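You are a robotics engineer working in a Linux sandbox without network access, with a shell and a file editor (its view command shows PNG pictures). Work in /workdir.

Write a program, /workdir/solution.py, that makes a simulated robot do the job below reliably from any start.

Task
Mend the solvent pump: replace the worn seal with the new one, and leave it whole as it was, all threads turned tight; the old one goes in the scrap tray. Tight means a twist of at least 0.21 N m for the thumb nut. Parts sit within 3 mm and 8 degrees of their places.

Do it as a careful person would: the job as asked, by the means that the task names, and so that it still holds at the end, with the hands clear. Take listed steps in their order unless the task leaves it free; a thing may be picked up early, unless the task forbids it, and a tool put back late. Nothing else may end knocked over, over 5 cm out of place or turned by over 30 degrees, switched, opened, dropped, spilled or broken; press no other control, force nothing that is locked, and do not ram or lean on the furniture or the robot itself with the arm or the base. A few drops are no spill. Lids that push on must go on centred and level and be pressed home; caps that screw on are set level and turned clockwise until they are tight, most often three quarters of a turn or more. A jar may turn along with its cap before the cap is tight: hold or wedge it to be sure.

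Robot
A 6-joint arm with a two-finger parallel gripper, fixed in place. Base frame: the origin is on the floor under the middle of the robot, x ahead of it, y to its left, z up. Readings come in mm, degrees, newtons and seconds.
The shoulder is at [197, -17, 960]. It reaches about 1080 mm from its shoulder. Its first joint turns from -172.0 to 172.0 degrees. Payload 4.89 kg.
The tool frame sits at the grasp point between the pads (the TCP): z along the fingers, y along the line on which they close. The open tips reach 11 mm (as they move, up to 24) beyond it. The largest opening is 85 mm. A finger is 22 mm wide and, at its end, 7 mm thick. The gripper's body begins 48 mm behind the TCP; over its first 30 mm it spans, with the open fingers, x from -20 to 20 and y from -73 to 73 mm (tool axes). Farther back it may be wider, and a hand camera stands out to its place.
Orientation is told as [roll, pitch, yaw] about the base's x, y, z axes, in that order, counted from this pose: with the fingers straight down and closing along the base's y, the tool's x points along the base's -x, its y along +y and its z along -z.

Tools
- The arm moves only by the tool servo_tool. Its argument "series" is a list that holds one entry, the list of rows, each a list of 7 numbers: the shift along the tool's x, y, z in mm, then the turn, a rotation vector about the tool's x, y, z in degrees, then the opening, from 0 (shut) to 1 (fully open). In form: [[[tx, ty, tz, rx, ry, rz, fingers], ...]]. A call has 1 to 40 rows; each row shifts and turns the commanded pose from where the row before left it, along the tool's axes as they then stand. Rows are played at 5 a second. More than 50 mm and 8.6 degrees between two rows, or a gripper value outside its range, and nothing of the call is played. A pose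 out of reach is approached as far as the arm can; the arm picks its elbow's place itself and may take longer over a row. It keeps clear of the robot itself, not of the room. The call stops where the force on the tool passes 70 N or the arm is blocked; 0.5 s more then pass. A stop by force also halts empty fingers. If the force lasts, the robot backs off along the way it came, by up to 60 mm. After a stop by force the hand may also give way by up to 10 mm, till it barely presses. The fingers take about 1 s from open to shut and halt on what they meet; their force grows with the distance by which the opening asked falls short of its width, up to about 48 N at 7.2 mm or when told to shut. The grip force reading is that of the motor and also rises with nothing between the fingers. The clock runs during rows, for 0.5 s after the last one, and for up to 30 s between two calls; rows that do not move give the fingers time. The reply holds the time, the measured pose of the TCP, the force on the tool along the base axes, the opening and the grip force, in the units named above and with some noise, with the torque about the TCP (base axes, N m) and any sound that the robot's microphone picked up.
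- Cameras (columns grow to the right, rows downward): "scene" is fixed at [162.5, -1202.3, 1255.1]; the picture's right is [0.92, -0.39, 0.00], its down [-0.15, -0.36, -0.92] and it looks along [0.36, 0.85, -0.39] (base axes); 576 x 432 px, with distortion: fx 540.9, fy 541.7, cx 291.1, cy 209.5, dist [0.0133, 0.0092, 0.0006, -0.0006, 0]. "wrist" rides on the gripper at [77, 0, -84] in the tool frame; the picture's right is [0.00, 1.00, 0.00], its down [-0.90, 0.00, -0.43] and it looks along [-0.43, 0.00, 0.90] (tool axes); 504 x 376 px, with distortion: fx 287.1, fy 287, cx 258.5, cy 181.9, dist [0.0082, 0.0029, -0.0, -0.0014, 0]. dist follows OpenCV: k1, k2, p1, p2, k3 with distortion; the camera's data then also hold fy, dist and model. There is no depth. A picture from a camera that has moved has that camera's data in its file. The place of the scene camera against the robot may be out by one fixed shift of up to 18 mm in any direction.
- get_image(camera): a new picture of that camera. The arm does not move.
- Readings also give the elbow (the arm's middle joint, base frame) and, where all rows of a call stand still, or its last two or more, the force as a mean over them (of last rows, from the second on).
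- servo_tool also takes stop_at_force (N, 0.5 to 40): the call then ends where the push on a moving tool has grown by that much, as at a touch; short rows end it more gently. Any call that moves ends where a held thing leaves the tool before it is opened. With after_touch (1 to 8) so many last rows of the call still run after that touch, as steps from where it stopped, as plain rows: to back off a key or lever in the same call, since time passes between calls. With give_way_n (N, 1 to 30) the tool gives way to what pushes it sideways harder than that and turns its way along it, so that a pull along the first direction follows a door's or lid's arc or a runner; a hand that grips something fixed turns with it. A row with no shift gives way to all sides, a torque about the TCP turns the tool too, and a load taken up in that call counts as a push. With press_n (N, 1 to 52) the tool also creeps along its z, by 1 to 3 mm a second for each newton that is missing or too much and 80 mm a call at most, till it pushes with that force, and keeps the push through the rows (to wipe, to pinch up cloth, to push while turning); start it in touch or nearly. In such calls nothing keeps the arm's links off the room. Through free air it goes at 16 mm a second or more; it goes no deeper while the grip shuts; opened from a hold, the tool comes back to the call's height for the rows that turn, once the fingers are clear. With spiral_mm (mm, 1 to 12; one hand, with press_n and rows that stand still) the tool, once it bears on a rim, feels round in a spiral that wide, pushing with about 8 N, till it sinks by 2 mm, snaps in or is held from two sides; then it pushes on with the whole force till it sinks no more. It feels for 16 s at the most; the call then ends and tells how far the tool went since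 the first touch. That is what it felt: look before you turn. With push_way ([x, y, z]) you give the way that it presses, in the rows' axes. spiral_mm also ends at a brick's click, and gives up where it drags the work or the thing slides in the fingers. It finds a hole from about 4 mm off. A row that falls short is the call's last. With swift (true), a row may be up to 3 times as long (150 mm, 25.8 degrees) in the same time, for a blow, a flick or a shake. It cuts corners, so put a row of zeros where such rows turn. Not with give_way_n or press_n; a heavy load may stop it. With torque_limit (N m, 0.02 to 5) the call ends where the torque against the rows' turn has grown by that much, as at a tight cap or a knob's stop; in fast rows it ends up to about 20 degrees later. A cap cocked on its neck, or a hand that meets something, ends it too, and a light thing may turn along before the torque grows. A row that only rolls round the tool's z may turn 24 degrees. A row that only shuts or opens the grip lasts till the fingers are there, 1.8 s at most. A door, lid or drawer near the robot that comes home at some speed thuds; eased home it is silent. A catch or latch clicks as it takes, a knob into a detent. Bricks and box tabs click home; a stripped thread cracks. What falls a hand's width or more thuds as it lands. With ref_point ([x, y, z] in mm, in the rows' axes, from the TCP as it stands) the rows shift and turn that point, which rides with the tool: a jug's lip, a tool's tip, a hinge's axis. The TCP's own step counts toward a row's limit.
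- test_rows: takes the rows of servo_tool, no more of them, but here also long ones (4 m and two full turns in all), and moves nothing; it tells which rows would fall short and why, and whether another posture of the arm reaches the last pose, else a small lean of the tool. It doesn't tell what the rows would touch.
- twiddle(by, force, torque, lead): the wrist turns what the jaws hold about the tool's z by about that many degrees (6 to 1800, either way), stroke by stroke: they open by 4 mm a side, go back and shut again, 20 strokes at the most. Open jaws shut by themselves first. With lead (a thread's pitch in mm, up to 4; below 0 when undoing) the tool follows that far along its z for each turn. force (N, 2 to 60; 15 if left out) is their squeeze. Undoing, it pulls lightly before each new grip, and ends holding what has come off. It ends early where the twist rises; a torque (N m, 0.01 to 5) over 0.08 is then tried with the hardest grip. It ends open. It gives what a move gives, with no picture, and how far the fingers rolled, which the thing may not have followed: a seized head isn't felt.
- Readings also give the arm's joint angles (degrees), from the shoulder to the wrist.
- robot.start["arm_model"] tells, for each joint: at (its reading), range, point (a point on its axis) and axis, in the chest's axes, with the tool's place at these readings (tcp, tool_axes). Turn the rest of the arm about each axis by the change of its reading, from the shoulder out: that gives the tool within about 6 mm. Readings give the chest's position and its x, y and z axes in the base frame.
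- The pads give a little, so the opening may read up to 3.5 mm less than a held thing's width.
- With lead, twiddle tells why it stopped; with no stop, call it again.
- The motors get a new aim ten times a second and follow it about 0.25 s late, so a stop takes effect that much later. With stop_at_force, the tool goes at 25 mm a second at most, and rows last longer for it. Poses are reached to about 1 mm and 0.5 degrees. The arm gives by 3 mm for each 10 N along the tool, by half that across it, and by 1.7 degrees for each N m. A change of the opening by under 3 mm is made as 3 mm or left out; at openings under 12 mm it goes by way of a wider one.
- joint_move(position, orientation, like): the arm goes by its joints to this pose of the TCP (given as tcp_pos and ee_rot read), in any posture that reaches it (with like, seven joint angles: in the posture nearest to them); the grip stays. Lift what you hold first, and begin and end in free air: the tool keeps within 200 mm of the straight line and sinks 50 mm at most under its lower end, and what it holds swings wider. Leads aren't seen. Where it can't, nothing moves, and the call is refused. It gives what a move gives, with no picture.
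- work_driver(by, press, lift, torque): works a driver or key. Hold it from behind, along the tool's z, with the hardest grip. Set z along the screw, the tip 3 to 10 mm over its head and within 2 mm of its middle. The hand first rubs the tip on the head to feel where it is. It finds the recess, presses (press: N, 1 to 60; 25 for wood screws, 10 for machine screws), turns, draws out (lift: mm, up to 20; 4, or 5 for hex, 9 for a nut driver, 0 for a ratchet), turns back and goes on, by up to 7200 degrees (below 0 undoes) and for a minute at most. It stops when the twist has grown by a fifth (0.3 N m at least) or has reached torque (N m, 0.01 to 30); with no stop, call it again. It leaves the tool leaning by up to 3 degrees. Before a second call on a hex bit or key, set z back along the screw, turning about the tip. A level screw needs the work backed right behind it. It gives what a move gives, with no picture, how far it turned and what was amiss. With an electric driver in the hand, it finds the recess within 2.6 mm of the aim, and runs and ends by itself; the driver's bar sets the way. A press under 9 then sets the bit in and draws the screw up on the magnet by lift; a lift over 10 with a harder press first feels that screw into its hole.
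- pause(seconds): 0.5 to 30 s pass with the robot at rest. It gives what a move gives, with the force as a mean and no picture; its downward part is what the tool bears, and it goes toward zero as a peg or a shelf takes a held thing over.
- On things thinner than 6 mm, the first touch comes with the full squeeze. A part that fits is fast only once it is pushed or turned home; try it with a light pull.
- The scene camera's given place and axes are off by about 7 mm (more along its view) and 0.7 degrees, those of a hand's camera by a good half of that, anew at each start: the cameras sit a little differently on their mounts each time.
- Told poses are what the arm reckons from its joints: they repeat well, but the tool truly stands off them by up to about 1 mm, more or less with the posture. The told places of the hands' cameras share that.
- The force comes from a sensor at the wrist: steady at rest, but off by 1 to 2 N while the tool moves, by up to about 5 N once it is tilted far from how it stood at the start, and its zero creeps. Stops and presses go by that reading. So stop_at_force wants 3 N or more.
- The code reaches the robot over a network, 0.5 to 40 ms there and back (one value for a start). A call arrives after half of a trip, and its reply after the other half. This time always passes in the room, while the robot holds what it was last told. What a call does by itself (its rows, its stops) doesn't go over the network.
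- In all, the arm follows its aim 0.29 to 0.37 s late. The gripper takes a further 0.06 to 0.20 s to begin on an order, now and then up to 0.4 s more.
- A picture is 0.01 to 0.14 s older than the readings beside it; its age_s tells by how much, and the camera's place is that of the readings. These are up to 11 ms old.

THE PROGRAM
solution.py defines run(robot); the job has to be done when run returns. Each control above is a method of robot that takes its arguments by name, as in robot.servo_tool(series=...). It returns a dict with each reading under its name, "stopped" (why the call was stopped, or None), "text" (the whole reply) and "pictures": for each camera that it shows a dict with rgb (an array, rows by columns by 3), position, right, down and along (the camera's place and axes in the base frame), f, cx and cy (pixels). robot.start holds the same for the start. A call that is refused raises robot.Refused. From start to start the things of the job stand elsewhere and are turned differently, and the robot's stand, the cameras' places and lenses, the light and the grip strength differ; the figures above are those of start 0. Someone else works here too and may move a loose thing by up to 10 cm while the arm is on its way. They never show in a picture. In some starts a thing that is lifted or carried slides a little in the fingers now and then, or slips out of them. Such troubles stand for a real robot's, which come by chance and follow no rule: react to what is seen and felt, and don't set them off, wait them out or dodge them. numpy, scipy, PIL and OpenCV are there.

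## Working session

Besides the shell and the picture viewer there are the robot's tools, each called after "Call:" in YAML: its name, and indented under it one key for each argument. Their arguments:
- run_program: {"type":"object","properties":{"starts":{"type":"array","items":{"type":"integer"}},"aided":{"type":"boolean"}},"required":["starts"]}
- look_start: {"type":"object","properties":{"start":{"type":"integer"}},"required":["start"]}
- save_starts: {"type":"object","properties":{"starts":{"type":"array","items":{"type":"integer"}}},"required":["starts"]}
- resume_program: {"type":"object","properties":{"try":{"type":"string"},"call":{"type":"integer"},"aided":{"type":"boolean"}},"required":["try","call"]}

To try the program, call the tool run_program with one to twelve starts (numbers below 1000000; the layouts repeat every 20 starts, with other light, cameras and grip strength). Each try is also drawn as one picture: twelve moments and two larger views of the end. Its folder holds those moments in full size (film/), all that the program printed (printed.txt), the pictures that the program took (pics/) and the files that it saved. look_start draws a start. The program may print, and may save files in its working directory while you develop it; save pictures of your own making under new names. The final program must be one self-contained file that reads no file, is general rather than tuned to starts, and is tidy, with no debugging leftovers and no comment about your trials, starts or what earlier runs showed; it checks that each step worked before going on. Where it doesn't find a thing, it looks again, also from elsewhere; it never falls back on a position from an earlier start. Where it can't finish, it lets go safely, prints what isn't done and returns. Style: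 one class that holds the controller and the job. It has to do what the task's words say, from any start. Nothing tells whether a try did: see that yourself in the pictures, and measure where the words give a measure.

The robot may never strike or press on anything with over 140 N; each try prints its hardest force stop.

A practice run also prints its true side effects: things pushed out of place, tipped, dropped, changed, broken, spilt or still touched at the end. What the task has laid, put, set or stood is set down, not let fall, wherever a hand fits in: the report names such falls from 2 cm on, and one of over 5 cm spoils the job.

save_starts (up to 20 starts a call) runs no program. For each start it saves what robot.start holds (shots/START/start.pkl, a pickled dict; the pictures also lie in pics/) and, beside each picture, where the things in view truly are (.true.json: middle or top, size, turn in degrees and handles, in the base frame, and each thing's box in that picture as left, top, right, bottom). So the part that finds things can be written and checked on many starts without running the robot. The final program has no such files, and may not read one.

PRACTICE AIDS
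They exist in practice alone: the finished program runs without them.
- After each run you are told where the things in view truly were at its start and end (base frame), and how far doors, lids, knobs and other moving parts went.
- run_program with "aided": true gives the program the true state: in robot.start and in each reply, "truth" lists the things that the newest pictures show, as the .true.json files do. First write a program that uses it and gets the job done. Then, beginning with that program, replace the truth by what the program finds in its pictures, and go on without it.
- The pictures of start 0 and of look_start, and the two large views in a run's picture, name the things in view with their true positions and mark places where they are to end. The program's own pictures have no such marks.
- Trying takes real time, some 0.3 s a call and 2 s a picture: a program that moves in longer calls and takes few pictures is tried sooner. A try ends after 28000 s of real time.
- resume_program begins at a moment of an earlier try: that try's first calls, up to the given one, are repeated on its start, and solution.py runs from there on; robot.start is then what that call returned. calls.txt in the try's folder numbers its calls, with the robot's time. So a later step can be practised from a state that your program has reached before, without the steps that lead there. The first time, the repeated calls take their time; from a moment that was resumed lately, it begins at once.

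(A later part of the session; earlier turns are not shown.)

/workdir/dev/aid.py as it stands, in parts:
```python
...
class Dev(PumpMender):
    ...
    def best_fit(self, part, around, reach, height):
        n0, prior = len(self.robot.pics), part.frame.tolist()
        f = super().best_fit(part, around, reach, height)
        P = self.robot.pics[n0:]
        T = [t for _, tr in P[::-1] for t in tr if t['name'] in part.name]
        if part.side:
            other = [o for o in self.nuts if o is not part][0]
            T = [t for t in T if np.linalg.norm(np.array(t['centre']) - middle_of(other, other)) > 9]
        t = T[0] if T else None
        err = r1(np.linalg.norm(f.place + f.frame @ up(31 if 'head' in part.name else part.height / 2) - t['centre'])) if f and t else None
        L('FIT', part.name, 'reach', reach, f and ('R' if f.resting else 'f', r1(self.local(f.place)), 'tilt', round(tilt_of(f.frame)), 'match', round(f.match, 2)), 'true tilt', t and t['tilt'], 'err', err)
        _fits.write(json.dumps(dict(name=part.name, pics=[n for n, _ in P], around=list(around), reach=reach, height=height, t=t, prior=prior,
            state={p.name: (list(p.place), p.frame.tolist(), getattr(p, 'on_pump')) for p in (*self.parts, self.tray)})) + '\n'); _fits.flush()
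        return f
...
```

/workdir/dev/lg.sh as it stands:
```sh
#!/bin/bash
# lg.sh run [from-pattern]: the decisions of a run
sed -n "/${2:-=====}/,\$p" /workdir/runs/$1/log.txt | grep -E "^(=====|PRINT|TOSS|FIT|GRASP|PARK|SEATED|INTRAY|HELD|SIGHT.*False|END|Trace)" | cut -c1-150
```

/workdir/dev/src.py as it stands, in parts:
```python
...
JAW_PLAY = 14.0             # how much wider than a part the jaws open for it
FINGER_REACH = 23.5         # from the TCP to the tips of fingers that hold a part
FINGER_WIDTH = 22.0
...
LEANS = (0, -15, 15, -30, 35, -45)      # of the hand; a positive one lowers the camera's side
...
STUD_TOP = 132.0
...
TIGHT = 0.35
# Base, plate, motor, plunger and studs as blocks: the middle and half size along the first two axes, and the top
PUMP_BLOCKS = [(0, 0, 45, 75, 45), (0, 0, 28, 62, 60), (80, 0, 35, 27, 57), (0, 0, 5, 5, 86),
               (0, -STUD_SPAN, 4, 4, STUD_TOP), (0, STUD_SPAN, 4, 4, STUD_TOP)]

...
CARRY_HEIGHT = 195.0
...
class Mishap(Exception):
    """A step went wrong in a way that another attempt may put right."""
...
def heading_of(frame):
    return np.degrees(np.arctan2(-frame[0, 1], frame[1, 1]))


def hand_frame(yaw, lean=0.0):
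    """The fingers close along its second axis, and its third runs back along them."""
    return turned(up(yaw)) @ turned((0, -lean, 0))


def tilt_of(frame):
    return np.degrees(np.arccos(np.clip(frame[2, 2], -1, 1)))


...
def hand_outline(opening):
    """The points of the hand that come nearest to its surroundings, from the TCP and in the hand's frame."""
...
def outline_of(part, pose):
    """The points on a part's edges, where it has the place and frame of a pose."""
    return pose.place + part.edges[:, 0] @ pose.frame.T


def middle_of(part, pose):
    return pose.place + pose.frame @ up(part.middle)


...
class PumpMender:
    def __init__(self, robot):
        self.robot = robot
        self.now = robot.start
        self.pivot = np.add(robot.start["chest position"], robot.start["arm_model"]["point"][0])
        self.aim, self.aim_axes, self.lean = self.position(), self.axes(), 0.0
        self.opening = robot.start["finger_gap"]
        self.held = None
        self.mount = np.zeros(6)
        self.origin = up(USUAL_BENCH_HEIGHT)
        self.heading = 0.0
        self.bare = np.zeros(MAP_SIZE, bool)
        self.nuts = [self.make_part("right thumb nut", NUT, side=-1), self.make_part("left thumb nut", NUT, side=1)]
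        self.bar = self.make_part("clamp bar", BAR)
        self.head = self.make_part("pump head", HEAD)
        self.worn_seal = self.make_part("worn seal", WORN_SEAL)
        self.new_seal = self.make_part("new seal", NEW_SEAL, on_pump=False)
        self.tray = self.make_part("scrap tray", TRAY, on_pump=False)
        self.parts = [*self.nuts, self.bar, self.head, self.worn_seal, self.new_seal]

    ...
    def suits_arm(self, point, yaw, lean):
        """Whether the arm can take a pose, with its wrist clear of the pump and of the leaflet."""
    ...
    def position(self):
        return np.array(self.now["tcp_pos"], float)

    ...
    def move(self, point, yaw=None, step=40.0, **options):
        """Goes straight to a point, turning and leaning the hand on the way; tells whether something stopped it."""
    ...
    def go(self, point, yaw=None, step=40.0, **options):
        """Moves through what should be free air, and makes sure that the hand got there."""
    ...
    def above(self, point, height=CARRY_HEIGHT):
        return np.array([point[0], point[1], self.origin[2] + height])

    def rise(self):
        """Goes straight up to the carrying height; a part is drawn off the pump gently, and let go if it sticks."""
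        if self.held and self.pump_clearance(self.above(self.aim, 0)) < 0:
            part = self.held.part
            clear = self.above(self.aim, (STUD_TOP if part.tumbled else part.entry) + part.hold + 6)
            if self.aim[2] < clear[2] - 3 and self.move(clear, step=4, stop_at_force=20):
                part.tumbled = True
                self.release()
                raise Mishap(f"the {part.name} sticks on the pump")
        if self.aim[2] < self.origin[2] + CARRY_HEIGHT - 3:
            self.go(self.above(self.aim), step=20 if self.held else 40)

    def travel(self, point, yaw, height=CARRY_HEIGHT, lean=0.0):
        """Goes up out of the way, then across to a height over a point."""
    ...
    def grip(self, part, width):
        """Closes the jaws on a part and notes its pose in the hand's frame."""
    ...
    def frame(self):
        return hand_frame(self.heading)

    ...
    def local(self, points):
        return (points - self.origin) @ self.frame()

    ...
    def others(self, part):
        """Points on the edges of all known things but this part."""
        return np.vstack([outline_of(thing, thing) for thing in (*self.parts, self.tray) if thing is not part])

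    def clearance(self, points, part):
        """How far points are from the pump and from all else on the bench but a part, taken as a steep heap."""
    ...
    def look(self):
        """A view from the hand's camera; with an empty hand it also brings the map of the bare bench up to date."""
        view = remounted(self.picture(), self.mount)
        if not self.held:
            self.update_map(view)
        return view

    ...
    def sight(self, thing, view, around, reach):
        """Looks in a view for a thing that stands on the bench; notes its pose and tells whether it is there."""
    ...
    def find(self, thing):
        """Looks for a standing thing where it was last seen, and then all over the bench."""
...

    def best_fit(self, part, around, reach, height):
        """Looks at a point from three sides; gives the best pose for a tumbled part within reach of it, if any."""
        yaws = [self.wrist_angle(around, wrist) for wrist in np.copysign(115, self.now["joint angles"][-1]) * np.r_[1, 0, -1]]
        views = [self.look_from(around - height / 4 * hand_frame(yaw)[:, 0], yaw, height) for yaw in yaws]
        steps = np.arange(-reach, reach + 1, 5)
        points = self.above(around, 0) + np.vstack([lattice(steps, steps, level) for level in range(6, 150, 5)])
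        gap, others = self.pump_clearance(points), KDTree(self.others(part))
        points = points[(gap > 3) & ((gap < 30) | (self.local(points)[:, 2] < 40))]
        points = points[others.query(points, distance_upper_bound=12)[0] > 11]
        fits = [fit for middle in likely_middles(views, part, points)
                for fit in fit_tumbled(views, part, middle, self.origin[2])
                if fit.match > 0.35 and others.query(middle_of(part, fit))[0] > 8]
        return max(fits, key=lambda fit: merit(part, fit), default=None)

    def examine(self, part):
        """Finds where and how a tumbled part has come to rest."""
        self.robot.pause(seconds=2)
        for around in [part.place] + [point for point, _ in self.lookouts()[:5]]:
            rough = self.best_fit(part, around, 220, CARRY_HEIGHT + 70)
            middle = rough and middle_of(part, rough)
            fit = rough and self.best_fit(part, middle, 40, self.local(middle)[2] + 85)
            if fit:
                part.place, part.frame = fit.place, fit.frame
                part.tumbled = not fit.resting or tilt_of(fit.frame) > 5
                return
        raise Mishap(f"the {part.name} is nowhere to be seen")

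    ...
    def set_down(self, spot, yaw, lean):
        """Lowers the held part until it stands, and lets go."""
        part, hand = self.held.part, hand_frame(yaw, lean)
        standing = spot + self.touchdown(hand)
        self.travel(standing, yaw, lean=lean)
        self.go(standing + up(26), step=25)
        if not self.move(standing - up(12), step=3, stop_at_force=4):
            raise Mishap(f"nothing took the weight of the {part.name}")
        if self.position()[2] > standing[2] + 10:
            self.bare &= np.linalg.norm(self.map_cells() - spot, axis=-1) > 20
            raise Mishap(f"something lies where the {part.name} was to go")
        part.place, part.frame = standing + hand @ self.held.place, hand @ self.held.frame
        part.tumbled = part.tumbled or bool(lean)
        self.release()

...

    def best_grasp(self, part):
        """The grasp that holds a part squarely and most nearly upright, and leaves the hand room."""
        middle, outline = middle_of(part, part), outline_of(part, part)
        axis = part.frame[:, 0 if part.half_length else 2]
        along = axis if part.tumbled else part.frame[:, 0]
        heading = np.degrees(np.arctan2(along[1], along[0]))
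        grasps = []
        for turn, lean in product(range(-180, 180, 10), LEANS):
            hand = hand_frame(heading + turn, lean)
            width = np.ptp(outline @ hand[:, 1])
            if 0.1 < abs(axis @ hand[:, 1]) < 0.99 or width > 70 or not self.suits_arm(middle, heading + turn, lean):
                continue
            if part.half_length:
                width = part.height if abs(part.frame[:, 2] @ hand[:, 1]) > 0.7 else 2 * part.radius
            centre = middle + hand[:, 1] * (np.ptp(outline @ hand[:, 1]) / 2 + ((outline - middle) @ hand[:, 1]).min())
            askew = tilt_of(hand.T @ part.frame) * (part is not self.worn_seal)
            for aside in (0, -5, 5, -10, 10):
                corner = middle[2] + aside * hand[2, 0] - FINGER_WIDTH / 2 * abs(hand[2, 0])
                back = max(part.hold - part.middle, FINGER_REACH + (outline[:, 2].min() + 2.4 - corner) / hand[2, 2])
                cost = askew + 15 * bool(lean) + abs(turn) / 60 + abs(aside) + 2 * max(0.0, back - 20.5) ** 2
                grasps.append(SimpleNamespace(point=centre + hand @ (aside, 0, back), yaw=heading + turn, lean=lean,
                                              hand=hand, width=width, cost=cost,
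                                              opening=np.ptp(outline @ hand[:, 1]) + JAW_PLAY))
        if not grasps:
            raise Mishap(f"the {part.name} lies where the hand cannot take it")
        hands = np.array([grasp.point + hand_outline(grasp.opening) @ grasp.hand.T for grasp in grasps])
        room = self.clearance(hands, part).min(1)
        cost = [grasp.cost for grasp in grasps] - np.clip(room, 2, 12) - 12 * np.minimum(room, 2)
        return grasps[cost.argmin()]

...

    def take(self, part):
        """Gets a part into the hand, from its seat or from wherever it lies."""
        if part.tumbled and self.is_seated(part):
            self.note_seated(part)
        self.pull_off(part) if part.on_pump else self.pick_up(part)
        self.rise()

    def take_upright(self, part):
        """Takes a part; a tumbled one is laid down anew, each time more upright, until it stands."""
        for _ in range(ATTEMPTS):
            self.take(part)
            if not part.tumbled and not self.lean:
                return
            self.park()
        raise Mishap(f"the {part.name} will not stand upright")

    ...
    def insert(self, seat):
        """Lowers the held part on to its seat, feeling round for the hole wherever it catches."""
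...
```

View /tmp/a.png

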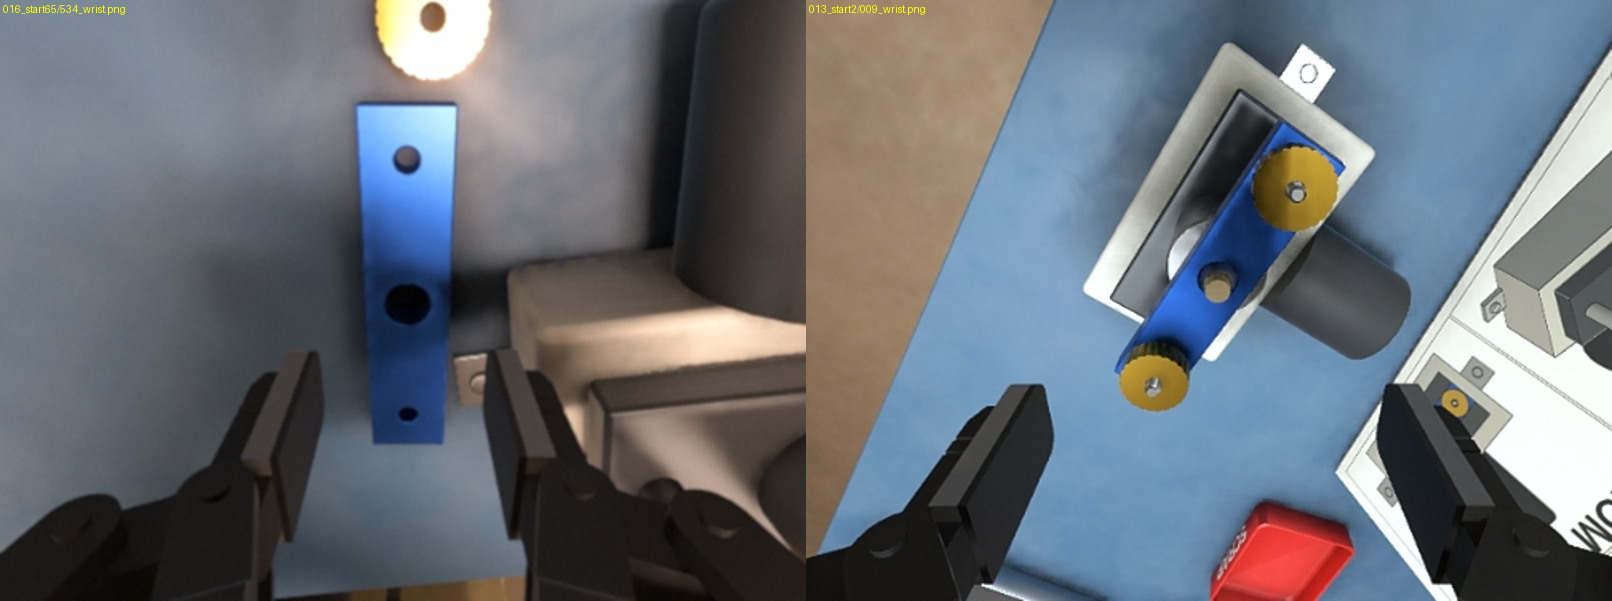

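```bash
cd /workdir && python - <<'E'
s=open('dev/src.py').read()
def rep(a,b,n=1):
    global s
    assert s.count(a)==n,(a,s.count(a))
    s=s.replace(a,b)
# foot tabs
rep('''# Base, plate, motor, plunger and studs as blocks: the middle and half size along the first two axes, and the top
PUMP_BLOCKS = [(0, 0, 45, 75, 45), (0, 0, 28, 62, 60), (80, 0, 35, 27, 57), (0, 0, 5, 5, 86),
''','''# Feet, base, plate, motor, plunger and studs as blocks: middle and half size along the first two axes, and the top
PUMP_BLOCKS = [(0, 0, 11, 94, 2), (0, 0, 45, 75, 45), (0, 0, 28, 62, 60), (80, 0, 35, 27, 57), (0, 0, 5, 5, 86),
''')
rep('''            clear = self.above(self.aim, (STUD_TOP if part.tumbled else part.entry) + part.hold + 6)
''','''            clear = self.above(self.aim, part.entry + part.hold + 6)
''')
# fits
rep('''    def best_fit(self, part, around, reach, height):''','''    def best_fit(self, part, around, reach, height, least_match):''')
rep('''                if fit.match > 0.35 and others.query(middle_of(part, fit))[0] > 8]
''','''                if fit.match > least_match and others.query(middle_of(part, fit))[0] > 8]
''')
rep('''            rough = self.best_fit(part, around, 220, CARRY_HEIGHT + 70)
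            middle = rough and middle_of(part, rough)
            fit = rough and self.best_fit(part, middle, 40, self.local(middle)[2] + 85)
            if fit:
                part.place, part.frame = fit.place, fit.frame
                part.tumbled = not fit.resting or tilt_of(fit.frame) > 5
                return
''','''            rough = self.best_fit(part, around, 220, CARRY_HEIGHT + 70, 0.42)
            middle = rough and middle_of(part, rough)
            fit = rough and self.best_fit(part, middle, 40, self.local(middle)[2] + 85, 0.5)
            if fit:
                part.place, part.frame = fit.place, fit.frame
                return
''')
i=s.index('    def best_grasp(self, part):'); j=s.index('    def take(self, part):')
s=s[:i]+'''    def grasps(self, part):
        """The ways of holding a part squarely, each with a cost that grows as it is less upright or less central."""
        middle, outline = middle_of(part, part), outline_of(part, part)
        axis = part.frame[:, 0 if part.half_length else 2]
        along = axis if tilt_of(part.frame) > 5 else part.frame[:, 0]
        heading = np.degrees(np.arctan2(along[1], along[0]))
        asides = (0, -5, 5, -10, 10) + ((-25, 25, -40, 40) if part.half_length else ())
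        for turn, lean in product(range(-180, 180, 10), LEANS):
            hand = hand_frame(heading + turn, lean)
            across = (outline - middle) @ hand[:, 1]
            width = np.ptp(across)
            if 0.1 < abs(axis @ hand[:, 1]) < 0.99 or width > 70 or not self.suits_arm(middle, heading + turn, lean):
                continue
            if part.half_length:
                width = part.height if abs(part.frame[:, 2] @ hand[:, 1]) > 0.7 else 2 * part.radius
            askew = tilt_of(hand.T @ part.frame) * (part is not self.worn_seal)
            for aside, play in product(asides, (JAW_PLAY, JAW_PLAY / 2)):
                corner = middle[2] + aside * hand[2, 0] - FINGER_WIDTH / 2 * abs(hand[2, 0])
                back = max(part.hold - part.middle, FINGER_REACH + (outline[:, 2].min() + 2.4 - corner) / hand[2, 2])
                cost = askew + 15 * bool(lean) + abs(turn) / 60 + abs(aside) + 2 * max(0.0, back - 20.5) ** 2
                yield SimpleNamespace(point=middle + hand @ (aside, (across.min() + across.max()) / 2, back),
                                      yaw=heading + turn, lean=lean, hand=hand, width=width,
                                      opening=np.ptp(across) + play, cost=cost + JAW_PLAY - play)

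    def best_grasp(self, part):
        """The cheapest grasp that leaves the hand room and is not like one that has failed."""
        grasps = list(self.grasps(part))
        if not grasps:
            raise Mishap(f"the {part.name} lies where the hand cannot take it")
        hands = np.array([grasp.point + hand_outline(grasp.opening) @ grasp.hand.T for grasp in grasps])
        room = self.clearance(hands, part).min(1)
        cost = [grasp.cost for grasp in grasps] - np.clip(room, 2, 12) - 15 * np.minimum(room, 2)
        for failed in self.failed_grasps:
            cost += 40 * (np.linalg.norm(hands - failed, axis=-1).mean(1) < 12)
        self.failed_grasps.append(hands[cost.argmin()])
        return grasps[cost.argmin()]

    def pick_up(self, part):
        """Takes a loose part; a standing one is looked at once more just before the fingers go down round it."""
        if part.tumbled:
            self.examine(part)
        else:
            self.find(part)
        grasp = self.best_grasp(part)
        point, yaw, back = grasp.point, grasp.yaw, grasp.hand[:, 2]
        self.opening = grasp.opening
        self.travel(point + back * (part.height + 35), yaw, lean=grasp.lean)
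        self.go(point + back * (part.height + 35))
        if not part.tumbled:
            place, heading = part.place, heading_of(part.frame)
            if not self.sight(part, self.look(), place, 10):
                part.tumbled = len(self.failed_grasps) > 2
                raise Mishap(f"the {part.name} is no longer where it was")
            point, yaw = point + part.place - place, yaw + heading_of(part.frame) - heading
        self.go(point + back * (part.height + 12), yaw)
        if self.move(point, step=5, stop_at_force=6) and np.linalg.norm(self.position() - point) > 5:
            raise Mishap(f"the fingers met something on their way to the {part.name}")
        self.grip(part, grasp.width)
        self.failed_grasps = []
        part.tumbled = tilt_of(self.held.frame) > 5 or abs(self.held.place[0]) > 14

'''+s[j:]
rep('''            if not part.tumbled and not self.lean:
''','''            if not part.tumbled:
''')
rep('''        part.tumbled = part.tumbled or bool(lean)
''','''        part.tumbled = tilt_of(part.frame) > 5 or part.tumbled
''')
rep('''        self.held = None
        self.mount''','''        self.held = None
        self.failed_grasps = []
        self.mount''')
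open('dev/src.py','w').write(s)
a=open('dev/aid.py').read()
a=a.replace("def best_fit(self, part, around, reach, height):","def best_fit(self, part, around, reach, height, least):").replace("super().best_fit(part, around, reach, height)","super().best_fit(part, around, reach, height, least)").replace("round(f.match, 2))","round(float(f.match), 2))")
open('dev/aid.py','w').write(a)
E
python -c "import sys; sys.path.insert(0,'dev'); import src"; cat dev/src.py dev/aid.py > solution.py
```

```text
(no output)
```

Call:
run_program:
  starts: [100,101,102,103,104,105,106,107,108,109,110,111]
  aided: true

```text
start 100: the program ran to its end; ended at 612 s after 271 calls; force stops 0; side effects: none; picture: runs/017_start100/film.png
truly, at the start (base frame, mm): new seal middle [492.0, -202.0, 746.0], turned -154.0 degrees; pump head middle [515.0, -400.0, 831.0], turned -90.0 degrees; clamp bar middle [515.0, -400.0, 846.0], turned -90.0 degrees; thumb nut middle [515.0, -353.0, 860.0], turned -90.0 degrees; thumb nut middle [515.0, -447.0, 860.0], turned -90.0 degrees; scrap top [624.0, -678.0, 744.0], turned -101.0 degrees
truly, at the end (base frame, mm): pump head middle [516.0, -400.0, 831.0], turned -90.0 degrees; clamp bar middle [515.0, -399.0, 846.0], turned -90.0 degrees; thumb nut middle [515.0, -353.0, 860.0], turned 43.0 degrees; thumb nut middle [515.0, -447.0, 860.0], turned 36.0 degrees; worn seal middle [623.0, -678.0, 750.0], turned -50.0 degrees; scrap top [624.0, -678.0, 744.0], turned -101.0 degrees; pump leaflet middle [771.0, -374.0, 873.0], turned -95.0 degrees
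The pump is mended.

start 101: the program ran to its end; ended at 601 s after 267 calls; force stops 0; side effects: none; picture: runs/017_start101/film.png
truly, at the start (base frame, mm): new seal middle [614.0, -217.0, 746.0], turned 68.0 degrees; pump head middle [515.0, -350.0, 831.0], turned -90.0 degrees; clamp bar middle [515.0, -350.0, 846.0], turned -90.0 degrees; thumb nut middle [515.0, -303.0, 860.0], turned -90.0 degrees; thumb nut middle [515.0, -397.0, 860.0], turned -90.0 degrees; scrap top [593.0, -647.0, 744.0], turned -94.0 degrees; pump leaflet middle [788.0, -312.0, 873.0], turned -99.0 degrees
truly, at the end (base frame, mm): pump head middle [515.0, -350.0, 831.0], turned -90.0 degrees; clamp bar middle [515.0, -350.0, 846.0], turned -90.0 degrees; thumb nut middle [515.0, -303.0, 860.0], turned 46.0 degrees; thumb nut middle [515.0, -397.0, 860.0], turned 36.0 degrees; worn seal middle [594.0, -647.0, 750.0], turned 0.0 degrees; scrap top [593.0, -647.0, 744.0], turned -94.0 degrees; pump leaflet middle [788.0, -312.0, 873.0], turned -99.0 degrees
The pump is mended.

start 102: the program ran to its end; ended at 617 s after 290 calls; force stops 0; side effects: none; picture: runs/017_start102/film.png
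truly, at the start (base frame, mm): new seal middle [448.0, -232.0, 746.0], turned -41.0 degrees; pump head middle [515.0, -450.0, 831.0], turned -90.0 degrees; clamp bar middle [515.0, -450.0, 846.0], turned -90.0 degrees; thumb nut middle [515.0, -403.0, 860.0], turned -90.0 degrees; thumb nut middle [515.0, -497.0, 860.0], turned -90.0 degrees; scrap top [738.0, -694.0, 744.0], turned -79.0 degrees; pump leaflet middle [759.0, -356.0, 873.0], turned -77.0 degrees
truly, at the end (base frame, mm): pump head middle [516.0, -450.0, 831.0], turned -89.0 degrees; clamp bar middle [516.0, -450.0, 846.0], turned -90.0 degrees; thumb nut middle [515.0, -403.0, 860.0], turned 38.0 degrees; thumb nut middle [515.0, -497.0, 860.0], turned 62.0 degrees; worn seal middle [735.0, -694.0, 750.0], turned -46.0 degrees; scrap top [738.0, -694.0, 744.0], turned -79.0 degrees; pump leaflet middle [759.0, -356.0, 873.0], turned -77.0 degrees
The pump is mended.

start 103: the program ran to its end; ended at 645 s after 283 calls; force stops 0; side effects: none; picture: runs/017_start103/film.png
truly, at the start (base frame, mm): new seal middle [204.0, 779.0, 746.0], turned 86.0 degrees; pump head middle [187.0, 682.0, 831.0], turned -45.0 degrees; clamp bar middle [187.0, 682.0, 846.0], turned -45.0 degrees; thumb nut middle [154.0, 716.0, 860.0], turned -45.0 degrees; thumb nut middle [221.0, 649.0, 860.0], turned -45.0 degrees; scrap top [374.0, 507.0, 744.0], turned -67.0 degrees
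truly, at the end (base frame, mm): pump head middle [187.0, 682.0, 831.0], turned -45.0 degrees; clamp bar middle [187.0, 683.0, 846.0], turned -45.0 degrees; thumb nut middle [154.0, 716.0, 860.0], turned 100.0 degrees; thumb nut middle [221.0, 649.0, 860.0], turned 88.0 degrees; worn seal middle [373.0, 507.0, 750.0], turned -135.0 degrees; scrap top [374.0, 507.0, 744.0], turned -67.0 degrees; pump leaflet middle [472.0, 902.0, 873.0], turned -64.0 degrees
The pump is mended.

start 104: the program ran to its end; ended at 937 s after 433 calls; force stops 0; side effects: none; picture: runs/017_start104/film.png
truly, at the start (base frame, mm): new seal middle [688.0, -152.0, 746.0], turned 163.0 degrees; pump head middle [615.0, -250.0, 831.0], turned -90.0 degrees; clamp bar middle [615.0, -250.0, 846.0], turned -90.0 degrees; thumb nut middle [615.0, -203.0, 860.0], turned -90.0 degrees; thumb nut middle [615.0, -297.0, 860.0], turned -90.0 degrees; scrap top [617.0, -484.0, 744.0], turned -115.0 degrees
truly, at the end (base frame, mm): pump head middle [616.0, -250.0, 831.0], turned -87.0 degrees; clamp bar middle [615.0, -250.0, 846.0], turned -90.0 degrees; thumb nut middle [615.0, -203.0, 860.0], turned 133.0 degrees; thumb nut middle [615.0, -297.0, 860.0], turned 155.0 degrees; worn seal middle [618.0, -486.0, 750.0], turned 0.0 degrees; scrap top [617.0, -484.0, 744.0], turned -115.0 degrees; scrap tray middle [617.0, -484.0, 752.0], turned -115.0 degrees
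Setback: the right thumb nut slipped out of the fingers.
Setback: the left thumb nut slipped out of the fingers.
Setback: the new seal is no longer where it was.
Setback: the new seal does not sit right.
Setback: the new seal does not sit right.
The pump is mended.

start 105: the program ran to its end; ended at 616 s after 284 calls; force stops 0; side effects: none; picture: runs/017_start105/film.png
truly, at the start (base frame, mm): new seal middle [671.0, -41.0, 746.0], turned -129.0 degrees; pump head middle [465.0, -350.0, 831.0], turned -90.0 degrees; clamp bar middle [465.0, -350.0, 846.0], turned -90.0 degrees; thumb nut middle [465.0, -303.0, 860.0], turned -90.0 degrees; thumb nut middle [465.0, -397.0, 860.0], turned -90.0 degrees; scrap top [585.0, -592.0, 744.0], turned -110.0 degrees
truly, at the end (base frame, mm): pump head middle [465.0, -350.0, 831.0], turned -90.0 degrees; clamp bar middle [465.0, -350.0, 846.0], turned -91.0 degrees; thumb nut middle [465.0, -303.0, 860.0], turned 40.0 degrees; thumb nut middle [465.0, -397.0, 860.0], turned 4.0 degrees; worn seal middle [583.0, -593.0, 750.0], turned -1.0 degrees; scrap top [585.0, -592.0, 744.0], turned -110.0 degrees
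The pump is mended.

start 106: the program ran to its end; ended at 614 s after 277 calls; force stops 0; side effects: none; picture: runs/017_start106/film.png
truly, at the start (base frame, mm): new seal middle [615.0, -161.0, 746.0], turned 149.0 degrees; pump head middle [515.0, -300.0, 831.0], turned -90.0 degrees; clamp bar middle [515.0, -300.0, 846.0], turned -90.0 degrees; thumb nut middle [515.0, -253.0, 860.0], turned -90.0 degrees; thumb nut middle [515.0, -347.0, 860.0], turned -90.0 degrees; scrap top [573.0, -487.0, 744.0], turned -81.0 degrees
truly, at the end (base frame, mm): pump head middle [515.0, -300.0, 831.0], turned -90.0 degrees; clamp bar middle [515.0, -300.0, 846.0], turned -90.0 degrees; thumb nut middle [515.0, -253.0, 860.0], turned 44.0 degrees; thumb nut middle [515.0, -347.0, 860.0], turned 61.0 degrees; worn seal middle [570.0, -487.0, 750.0], turned -1.0 degrees; scrap top [573.0, -487.0, 744.0], turned -81.0 degrees; pump leaflet middle [794.0, -268.0, 873.0], turned -88.0 degrees; scrap tray middle [573.0, -487.0, 752.0], turned -81.0 degrees
The pump is mended.

start 107: the program ran to its end; ended at 616 s after 285 calls; force stops 0; side effects: none; picture: runs/017_start107/film.png
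truly, at the start (base frame, mm): new seal middle [771.0, -245.0, 746.0], turned 120.0 degrees; pump head middle [615.0, -300.0, 831.0], turned -90.0 degrees; clamp bar middle [615.0, -300.0, 846.0], turned -90.0 degrees; thumb nut middle [615.0, -253.0, 860.0], turned -90.0 degrees; thumb nut middle [615.0, -347.0, 860.0], turned -90.0 degrees; scrap top [767.0, -477.0, 744.0], turned -103.0 degrees
truly, at the end (base frame, mm): pump head middle [615.0, -300.0, 831.0], turned -89.0 degrees; clamp bar middle [615.0, -300.0, 846.0], turned -90.0 degrees; thumb nut middle [615.0, -253.0, 860.0], turned 46.0 degrees; thumb nut middle [615.0, -347.0, 860.0], turned 40.0 degrees; worn seal middle [765.0, -477.0, 750.0], turned -1.0 degrees; scrap top [767.0, -477.0, 744.0], turned -103.0 degrees; scrap tray middle [767.0, -477.0, 752.0], turned -103.0 degrees; pump leaflet middle [963.0, -339.0, 873.0], turned -84.0 degrees
The pump is mended.

start 108: the program ran to its end; ended at 789 s after 366 calls; force stops 0; side effects: none; picture: runs/017_start108/film.png
truly, at the start (base frame, mm): new seal middle [686.0, -66.0, 746.0], turned -109.0 degrees; pump head middle [565.0, -350.0, 831.0], turned -90.0 degrees; clamp bar middle [565.0, -350.0, 846.0], turned -90.0 degrees; thumb nut middle [565.0, -303.0, 860.0], turned -90.0 degrees; thumb nut middle [565.0, -397.0, 860.0], turned -90.0 degrees; scrap top [622.0, -590.0, 744.0], turned -123.0 degrees
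truly, at the end (base frame, mm): pump head middle [565.0, -350.0, 831.0], turned -90.0 degrees; clamp bar middle [565.0, -350.0, 846.0], turned -90.0 degrees; thumb nut middle [565.0, -303.0, 860.0], turned 56.0 degrees; thumb nut middle [565.0, -397.0, 860.0], turned -54.0 degrees; worn seal middle [622.0, -589.0, 750.0], turned 0.0 degrees; scrap top [622.0, -590.0, 744.0], turned -123.0 degrees; scrap tray middle [622.0, -590.0, 752.0], turned -123.0 degrees
Setback: the right thumb nut slipped out of the fingers.
The pump is mended.

start 109: the program ran to its end; ended at 637 s after 277 calls; force stops 0; side effects: none; picture: runs/017_start109/film.png
truly, at the start (base frame, mm): new seal middle [577.0, -284.0, 746.0], turned 5.0 degrees; pump head middle [615.0, -400.0, 831.0], turned -90.0 degrees; clamp bar middle [615.0, -400.0, 846.0], turned -90.0 degrees; thumb nut middle [615.0, -353.0, 860.0], turned -90.0 degrees; thumb nut middle [615.0, -447.0, 860.0], turned -90.0 degrees; scrap top [690.0, -600.0, 744.0], turned -123.0 degrees
truly, at the end (base frame, mm): pump head middle [615.0, -400.0, 831.0], turned -90.0 degrees; clamp bar middle [616.0, -401.0, 846.0], turned -90.0 degrees; thumb nut middle [615.0, -447.0, 860.0], turned 40.0 degrees; thumb nut middle [615.0, -353.0, 860.0], turned 46.0 degrees; worn seal middle [690.0, -600.0, 750.0], turned 0.0 degrees; scrap top [690.0, -600.0, 744.0], turned -123.0 degrees; pump leaflet middle [941.0, -391.0, 873.0], turned -82.0 degrees; scrap tray middle [690.0, -600.0, 752.0], turned -123.0 degrees
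The pump is mended.

start 110: the program ran to its end; ended at 665 s after 312 calls; force stops 0; side effects: none; picture: runs/017_start110/film.png
truly, at the start (base frame, mm): new seal middle [657.0, -81.0, 746.0], turned -84.0 degrees; pump head middle [565.0, -300.0, 831.0], turned -90.0 degrees; clamp bar middle [565.0, -300.0, 846.0], turned -90.0 degrees; thumb nut middle [565.0, -253.0, 860.0], turned -90.0 degrees; thumb nut middle [565.0, -347.0, 860.0], turned -90.0 degrees; scrap top [583.0, -542.0, 744.0], turned -102.0 degrees
truly, at the end (base frame, mm): pump head middle [565.0, -300.0, 831.0], turned -90.0 degrees; clamp bar middle [565.0, -300.0, 846.0], turned -90.0 degrees; thumb nut middle [565.0, -253.0, 860.0], turned 52.0 degrees; thumb nut middle [565.0, -347.0, 860.0], turned 45.0 degrees; worn seal middle [583.0, -541.0, 750.0], turned -1.0 degrees; scrap top [583.0, -542.0, 744.0], turned -102.0 degrees; pump leaflet middle [879.0, -377.0, 873.0], turned -86.0 degrees; scrap tray middle [583.0, -542.0, 752.0], turned -102.0 degrees
Setback: the right thumb nut slipped out of the fingers.
The pump is mended.

start 111: the program ran to its end; ended at 591 s after 274 calls; force stops 0; side effects: none; picture: runs/017_start111/film.png
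truly, at the start (base frame, mm): new seal middle [511.0, -234.0, 746.0], turned 77.0 degrees; pump head middle [415.0, -300.0, 831.0], turned -90.0 degrees; clamp bar middle [415.0, -300.0, 846.0], turned -90.0 degrees; thumb nut middle [415.0, -253.0, 860.0], turned -90.0 degrees; thumb nut middle [415.0, -347.0, 860.0], turned -90.0 degrees
truly, at the end (base frame, mm): pump head middle [415.0, -300.0, 831.0], turned -90.0 degrees; clamp bar middle [416.0, -300.0, 846.0], turned -90.0 degrees; thumb nut middle [415.0, -253.0, 860.0], turned 43.0 degrees; thumb nut middle [415.0, -347.0, 860.0], turned 11.0 degrees; worn seal middle [520.0, -585.0, 750.0], turned 0.0 degrees; scrap top [522.0, -586.0, 744.0], turned -101.0 degrees
The pump is mended.
```

```bash
cd /workdir; for s in 104 108 110; do echo "--- $s"; dev/lg.sh 017_start$s | grep -vE "^(HELD|PARK)" | grep -B3 -A12 "PRINT Setback" | grep -v "^--"; done; sed -n '/put_on new seal/,/put_on pump head/p' runs/017_start104/log.txt | cut -c1-200 | head -70
```

```text
--- 104
===== measure_pump 
===== survey 
===== take_off right thumb nut
PRINT Setback: the right thumb nut slipped out of the fingers.
SEATED right thumb nut False
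FIT right thumb nut reach 220 ('f', [-0.0, -48.3, 118.8], 'tilt', 6, 'match', 0.8) true tilt 0 err 1.6
FIT right thumb nut reach 40 ('f', [-0.5, -46.8, 118.5], 'tilt', 2, 'match', 0.91) true tilt 0 err 1.3
GRASP right thumb nut off [-0.0, 0.0, 17.0] yaw -89 lean 0 w 27.6 cost 2.6 room 13.3
===== take_off left thumb nut
PRINT Setback: the left thumb nut slipped out of the fingers.
SEATED left thumb nut False
FIT left thumb nut reach 220 ('R', [79.1, -61.6, 15.0], 'tilt', 180, 'match', 0.68) true tilt 180 err 1.1
FIT left thumb nut reach 40 ('R', [79.3, -61.4, 15.0], 'tilt', 180, 'match', 0.71) true tilt 180 err 1.0
GRASP left thumb nut off [-10.0, -0.0, 20.8] yaw -87 lean -45 w 27.4 cost 160.5 room 3.0
===== take_off clamp bar
===== take_off pump head
===== scrap worn seal
INTRAY True
===== put_on new seal
GRASP new seal off [0.0, 0.0, 20.0] yaw 10 lean 0 w 24.0 cost 7.2 room 6.3
SIGHT new seal reach 10 False  -0.0 err None
PRINT Setback: the new seal is no longer where it was.
GRASP new seal off [0.0, 0.0, 20.0] yaw -80 lean 0 w 24.0 cost 1.3 room 14.2
SEATED new seal False
PRINT Setback: the new seal does not sit right.
SEATED new seal False
PRINT Setback: the new seal does not sit right.
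SEATED new seal True
===== put_on pump head
GRASP pump head off [-0.0, 0.0, 20.0] yaw -90 lean 0 w 44.0 cost 0.3 room 22.2
SEATED pump head True
===== put_on clamp bar
GRASP clamp bar off [0.0, 0.0, 20.0] yaw 0 lean 0 w 28.0 cost 0.0 room 28.7
SEATED clamp bar True
===== put_on right thumb nut
GRASP right thumb nut off [-0.0, 0.0, 17.0] yaw -120 lean 0 w 27.6 cost 3.3 room 4.7
SEATED right thumb nut True
===== put_on left thumb nut
SEATED left thumb nut False
--- 108
SEATED clamp bar True
===== put_on right thumb nut
GRASP right thumb nut off [0.0, 0.0, 17.0] yaw -26 lean 0 w 27.4 cost 0.1 room 12.7
PRINT Setback: the right thumb nut slipped out of the fingers.
SEATED right thumb nut False
FIT right thumb nut reach 220 ('R', [88.9, 313.4, 15.0], 'tilt', 180, 'match', 0.82) true tilt 180 err 0.8
FIT right thumb nut reach 40 ('f', [89.0, 314.0, 14.6], 'tilt', 179, 'match', 0.62) true tilt 180 err 0.7
GRASP right thumb nut off [-10.0, -0.0, 20.3] yaw -128 lean -45 w 27.4 cost 158.7 room 14.6
SEATED right thumb nut False
FIT right thumb nut reach 220 ('R', [121.0, 102.7, 13.7], 'tilt', 90, 'match', 0.83) true tilt 90 err 0.7
FIT right thumb nut reach 40 ('R', [121.3, 102.8, 13.7], 'tilt', 90, 'match', 0.91) true tilt 90 err 0.8
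GRASP right thumb nut off [0.0, 0.0, 17.0] yaw -90 lean 0 w 27.4 cost 90.0 room 26.4
SEATED right thumb nut False
FIT right thumb nut reach 220 ('R', [138.1, 111.7, -0.0], 'tilt', 0, 'match', 0.97) true tilt 0 err 0.7
FIT right thumb nut reach 40 ('R', [138.1, 111.8, 0.0], 'tilt', 0, 'match', 1.0) true tilt 0 err 0.8
GRASP right thumb nut off [0.0, 0.0, 17.0] yaw -45 lean 0 w 27.4 cost 0.0 room 30.0
--- 110
===== measure_pump 
===== survey 
===== take_off right thumb nut
PRINT Setback: the right thumb nut slipped out of the fingers.
SEATED right thumb nut True
===== take_off left thumb nut
===== take_off clamp bar
===== take_off pump head
===== scrap worn seal
INTRAY True
===== put_on new seal
GRASP new seal off [0.0, 0.0, 20.0] yaw 0 lean 0 w 24.0 cost 0.0 room 18.4
SEATED new seal True
===== put_on pump head
GRASP pump head off [-0.0, 0.0, 20.0] yaw -91 lean 0 w 44.0 cost 0.1 room 33.0
SEATED pump head True
===== put_on new seal
#190 servo 10  t 435.2 [686.9, -152.2, 935.3] [-0.2, 0.0, -0.2] j6 -25.3 F [-0.1, 0.1, -1.2] Tz -0.01 gap 85.1 0.1 
#191 PIC new_seal[688, -152, 746]y163t0 pump_head[734, -79, 771]y-90t0 clamp_bar[773, -370, 746]y0t0 thumb_nut[775, -155, 754]y0t90 thumb_nut[636, -90, 747]y67t0 scrap_tray[617, -484, 752]y-115t0
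SIGHT new seal reach 130 True [687.0, -152.6, 740.3] -0.0 err [-1.0, -0.6]
GRASP new seal off [0.0, 0.0, 20.0] yaw 10 lean 0 w 24.0 cost 7.2 room 6.3
#192 servo 3  t 437.3 [687.0, -152.3, 935.2] [-0.2, 0.0, 9.9] j6 -35.5 F [-0.6, -0.3, -0.7] Tz -0.02 gap 30.8 0.1 
#193 servo 5  t 439.0 [686.9, -152.8, 813.0] [-0.2, 0.0, 9.9] j6 -35.5 F [-0.5, 0.1, 0.2] Tz -0.01 gap 30.8 0.0 
#194 PIC new_seal[739, -122, 746]y160t0 pump_head[734, -79, 771]y-90t0 clamp_bar[773, -370, 746]y0t0 thumb_nut[775, -155, 754]y0t90 thumb_nut[636, -90, 747]y67t0 scrap_tray[617, -484, 752]y-115t0
SIGHT new seal reach 10 False  -0.0 err None
PRINT Setback: the new seal is no longer where it was.
#195 servo 5  t 440.8 [686.8, -152.3, 935.1] [-0.2, 0.0, 9.9] j6 -35.5 F [0.0, -0.2, -0.5] Tz -0.02 gap 30.8 0.2 
#196 servo 3  t 442.8 [686.8, -152.3, 935.0] [-0.2, 0.0, 0.0] j6 -25.6 F [-0.6, 0.0, -0.8] Tz -0.02 gap 85.1 0.1 
#197 PIC new_seal[739, -122, 746]y160t0 pump_head[734, -79, 771]y-90t0 clamp_bar[773, -370, 746]y0t0 thumb_nut[775, -155, 754]y0t90 thumb_nut[636, -90, 747]y67t0 scrap_tray[617, -484, 752]y-115t0
SIGHT new seal reach 130 True [738.5, -122.8, 740.3] -0.0 err [-0.5, -0.8]
GRASP new seal off [0.0, 0.0, 20.0] yaw -80 lean 0 w 24.0 cost 1.3 room 14.2
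#198 servo 11  t 445.9 [738.2, -122.7, 935.2] [-0.1, -0.2, -80.1] j6 58.7 F [-1.1, -0.4, -0.7] Tz -0.01 gap 38.4 0.1 
#199 servo 5  t 447.6 [738.5, -122.9, 812.9] [-0.1, -0.2, -80.0] j6 58.7 F [-0.8, 0.1, -0.5] Tz -0.01 gap 38.4 0.1 
#200 PIC new_seal[739, -122, 746]y160t0 pump_head[734, -79, 771]y-90t0 clamp_bar[773, -370, 746]y0t0 thumb_nut[775, -155, 754]y0t90 thumb_nut[636, -90, 747]y67t0 scrap_tray[617, -484, 752]y-115t0
SIGHT new seal reach 10 True [738.3, -122.5, 740.3] -0.0 err [-0.7, -0.5]
#201 servo 2  t 448.8 [738.5, -122.6, 790.0] [-0.1, -0.2, -80.0] j6 58.7 F [-0.5, 0.6, -0.5] Tz -0.01 gap 38.4 0.1 
#202 servo 6 {'stop_at_force': 6} t 450.7 [738.5, -122.8, 766.3] [-0.1, -0.2, -80.0] j6 58.7 F [0.1, 0.1, 0.2] Tz -0.01 gap 38.4 0.0 
#203 servo 1  t 452.7 [738.5, -122.7, 766.3] [-0.1, -0.2, -80.0] j6 58.7 F [0.07, 0.08, -0.01] Tz -0.01 gap 23.7 19.9 
#204 servo 10  t 455.4 [738.1, -122.1, 935.5] [-0.1, -0.2, -80.0] j6 58.7 F [-0.7, 0.3, -0.3] Tz -0.02 gap 23.7 19.4 
#205 servo 9  t 458.0 [613.4, -250.6, 935.3] [0.2, 0.0, -90.1] j6 52.9 F [0.7, -0.1, -0.6] Tz -0.01 gap 23.7 20.3 
#206 PIC new_seal[614, -250, 915]y150t0 pump_head[734, -79, 771]y-90t0 clamp_bar[773, -370, 746]y0t0 thumb_nut[775, -155, 754]y0t90 thumb_nut[636, -90, 747]y67t0 worn_seal[618, -486, 750]y0t0 scrap_tr
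HELD new seal tool [0.3, -0.6, 26.0] expected [-0.4, -0.1, -26.0]
#207 servo 5  t 459.8 [614.0, -250.8, 862.1] [0.2, 0.0, -90.0] j6 52.9 F [-0.3, -0.3, -0.4] Tz 0.0 gap 23.7 20.3 
#208 servo 25 {'stop_at_force': 5} t 464.5 [614.4, -250.9, 826.1] [0.2, 0.0, -90.0] j6 52.9 F [-0.1, 0.2, 0.7] Tz 0.0 gap 23.7 20.6 stopped in row 21: the force on the tool changed by as much as was a
#209 servo 1  t 465.6 [614.4, -250.9, 826.1] [0.2, 0.0, -90.0] j6 52.9 F [-0.21, 0.31, 0.05] Tz 0.0 gap 38.0 0.1 
#210 servo 4  t 467.1 [614.4, -251.0, 935.7] [-0.2, 0.0, -90.0] j6 53.0 F [-0.4, 0.6, -0.8] Tz -0.02 gap 38.0 0.1 
#211 servo 13  t 470.4 [584.8, -250.3, 935.4] [-0.2, 0.1, -0.2] j6 -38.6 F [0.2, -0.2, -0.4] Tz -0.01 gap 85.1 0.0 
#212 PIC new_seal[615, -250, 806]y150t0 pump_head[734, -79, 771]y-90t0 clamp_bar[773, -370, 746]y0t0 thumb_nut[775, -155, 754]y0t90 thumb_nut[636, -90, 747]y67t0 worn_seal[618, -486, 750]y0t0 scrap_tr
#213 servo 13  t 473.8 [614.6, -220.0, 935.6] [-0.2, -0.2, -89.9] j6 55.4 F [0.4, 0.2, -0.5] Tz -0.02 gap 85.1 0.2 
#214 PIC new_seal[615, -250, 806]y150t0 pump_head[734, -79, 771]y-90t0 clamp_bar[773, -370, 746]y0t0 thumb_nut[775, -155, 754]y0t90 thumb_nut[636, -90, 747]y67t0 worn_seal[618, -486, 750]y0t0 scrap_tr
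SEATED new seal False
PRINT Setback: the new seal does not sit right.
#215 servo 2  t 475.7 [613.9, -250.1, 935.7] [-0.2, -0.2, -90.4] j6 53.4 F [0.0, 0.3, 0.2] Tz -0.01 gap 38.4 0.1 
#216 servo 4  t 477.2 [613.9, -250.6, 852.1] [-0.2, -0.2, -90.4] j6 53.4 F [-0.4, 0.2, -0.2] Tz 0.0 gap 38.4 0.1 
#217 servo 7 {'stop_at_force': 6} t 479.3 [613.9, -250.3, 826.7] [-0.2, -0.2, -90.4] j6 53.4 F [-0.3, -0.1, 0.0] Tz 0.0 gap 38.4 0.1 
#218 servo 1  t 481.3 [614.4, -250.3, 826.8] [-0.1, -0.2, -90.4] j6 53.4 F [0.43, 0.07, -0.16] Tz -0.01 gap 23.7 19.6 
#219 servo 11 {'stop_at_force': 20} t 484.2 [614.5, -250.5, 862.4] [-0.1, -0.2, -90.4] j6 53.4 F [0.2, 0.9, -1.2] Tz -0.03 gap 23.7 20.1 
#220 servo 5  t 485.9 [614.3, -250.4, 935.7] [-0.1, -0.2, -90.4] j6 53.4 F [-0.6, 0.0, -0.9] Tz -0.03 gap 23.7 20.0 
#221 servo 2  t 487.0 [614.3, -250.4, 935.7] [-0.1, -0.2, -90.4] j6 53.4 F [-0.37, 0.27, -0.99] Tz -0.03 gap 23.7 20.2 
#222 PIC new_seal[614, -250, 915]y151t0 pump_head[734, -79, 771]y-90t0 clamp_bar[773, -370, 746]y0t0 thumb_nut[775, -155, 754]y0t90 thumb_nut[636, -90, 747]y67t0 worn_seal[618, -486, 750]y0t0 scrap_tr
HELD new seal tool [-0.2, -0.5, 26.5] expected [0.2, -0.2, -26.5]
#223 servo 5  t 488.8 [614.3, -250.3, 862.8] [-0.1, -0.2, -90.4] j6 53.4 F [-0.7, 0.1, -0.5] Tz 0.0 gap 23.7 20.5 
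#224 servo 25 {'stop_at_force': 5} t 493.8 [614.5, -250.1, 826.8] [-0.1, -0.2, -90.4] j6 53.5 F [0.5, -0.1, -0.2] Tz 0.0 gap 23.7 20.0 stopped in row 22: the force on the tool changed by as much as wa
#225 servo 1  t 495.1 [614.5, -250.1, 826.7] [-0.1, -0.2, -90.4] j6 53.5 F [0.18, -0.02, -0.5] Tz -0.01 gap 38.0 0.1 
#226 servo 4  t 496.6 [614.6, -250.2, 935.4] [-0.1, 0.1, -90.4] j6 53.4 F [-0.5, 0.7, -0.6] Tz -0.03 gap 38.0 0.1 
#227 servo 13  t 499.9 [584.7, -250.9, 934.9] [0.1, 0.0, 0.2] j6 -39.1 F [-0.1, 0.1, -0.8] Tz -0.01 gap 85.1 0.0 
#228 PIC new_seal[615, -250, 806]y151t0 pump_head[734, -79, 771]y-90t0 clamp_bar[773, -370, 746]y0t0 thumb_nut[775, -155, 754]y0t90 thumb_nut[636, -90, 747]y67t0 worn_seal[618, -486, 750]y0t0 scrap_tr
#229 servo 13  t 503.3 [614.3, -220.7, 935.5] [-0.2, 0.0, -89.8] j6 55.2 F [-1.1, -0.1, -0.5] Tz -0.01 gap 85.1 0.1 
#230 PIC new_seal[615, -250, 806]y151t0 pump_head[734, -79, 771]y-90t0 clamp_bar[773, -370, 746]y0t0 thumb_nut[775, -155, 754]y0t90 thumb_nut[636, -90, 747]y67t0 worn_seal[618, -486, 750]y0t0 scrap_tr
SEATED new seal False
PRINT Setback: the new seal does not sit right.
#231 servo 2  t 504.5 [614.1, -250.4, 934.9] [0.2, 0.2, -89.8] j6 52.6 F [-0.7, 1.0, -0.4] Tz -0.02 gap 38.4 0.1 
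#232 servo 4  t 506.0 [614.5, -250.7, 852.3] [0.2, 0.2, -89.8] j6 52.7 F [-0.8, -0.1, -0.5] Tz 0.0 gap 38.4 0.1 
#233 servo 7 {'stop_at_force': 6} t 508.1 [614.5, -250.2, 826.4] [0.2, 0.2, -89.8] j6 52.7 F [-0.5, 0.3, -0.2] Tz 0.0 gap 38.4 0.0 
#234 servo 1  t 510.3 [614.6, -250.3, 826.6] [0.2, 0.2, -89.8] j6 52.7 F [-0.53, 0.37, -0.05] Tz -0.01 gap 23.7 19.9 
#235 servo 11 {'stop_at_force': 20} t 513.2 [614.5, -250.3, 861.9] [0.2, 0.2, -89.8] j6 52.7 F [-0.5, 0.4, -0.8] Tz -0.03 gap 23.7 19.9 
#236 servo 5  t 514.9 [614.6, -250.3, 935.6] [0.2, 0.2, -89.8] j6 52.7 F [-0.7, 0.0, -1.0] Tz -0.02 gap 23.7 19.6 
#237 servo 2  t 516.0 [614.5, -250.3, 935.6] [0.2, 0.2, -89.8] j6 52.7 F [-0.62, -0.06, -0.85] Tz -0.03 gap 23.7 20.4 
#238 PIC new_seal[615, -250, 915]y152t0 pump_head[734, -79, 771]y-90t0 clamp_bar[773, -370, 746]y0t0 thumb_nut[775, -155, 754]y0t90 thumb_nut[636, -90, 747]y67t0 worn_seal[618, -486, 750]y0t0 scrap_tr
HELD new seal tool [-0.1, -0.7, 26.6] expected [0.4, -0.5, -26.3]
#239 servo 5  t 517.8 [614.8, -250.3, 862.6] [0.2, 0.2, -89.8] j6 52.7 F [-0.5, 0.1, -0.5] Tz -0.01 gap 23.7 19.3 
#240 servo 25 {'stop_at_force': 5} t 522.8 [615.2, -250.4, 826.5] [0.2, 0.2, -89.8] j6 52.7 F [-0.4, 0.7, -0.2] Tz 0.0 gap 23.7 19.8 stopped in row 22: the force on the tool changed by as much as was 
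#241 servo 1  t 524.1 [615.2, -250.4, 826.5] [0.2, 0.2, -89.8] j6 52.7 F [-0.64, 0.39, -0.53] Tz 0.0 gap 38.0 0.1 
#242 servo 4  t 525.6 [615.0, -250.4, 935.8] [-0.2, 0.0, -89.8] j6 52.9 F [-0.5, -0.2, -0.8] Tz -0.02 gap 38.0 0.1 
#243 servo 13  t 528.9 [584.6, -249.8, 935.4] [-0.4, 0.3, -0.2] j6 -38.5 F [0.1, -0.1, -0.9] Tz -0.01 gap 85.1 0.0 
#244 PIC new_seal[615, -250, 806]y152t0 pump_head[734, -79, 771]y-90t0 clamp_bar[773, -370, 746]y0t0 thumb_nut[775, -155, 754]y0t90 thumb_nut[636, -90, 747]y67t0 worn_seal[618, -486, 750]y0t0 scrap_tr
```

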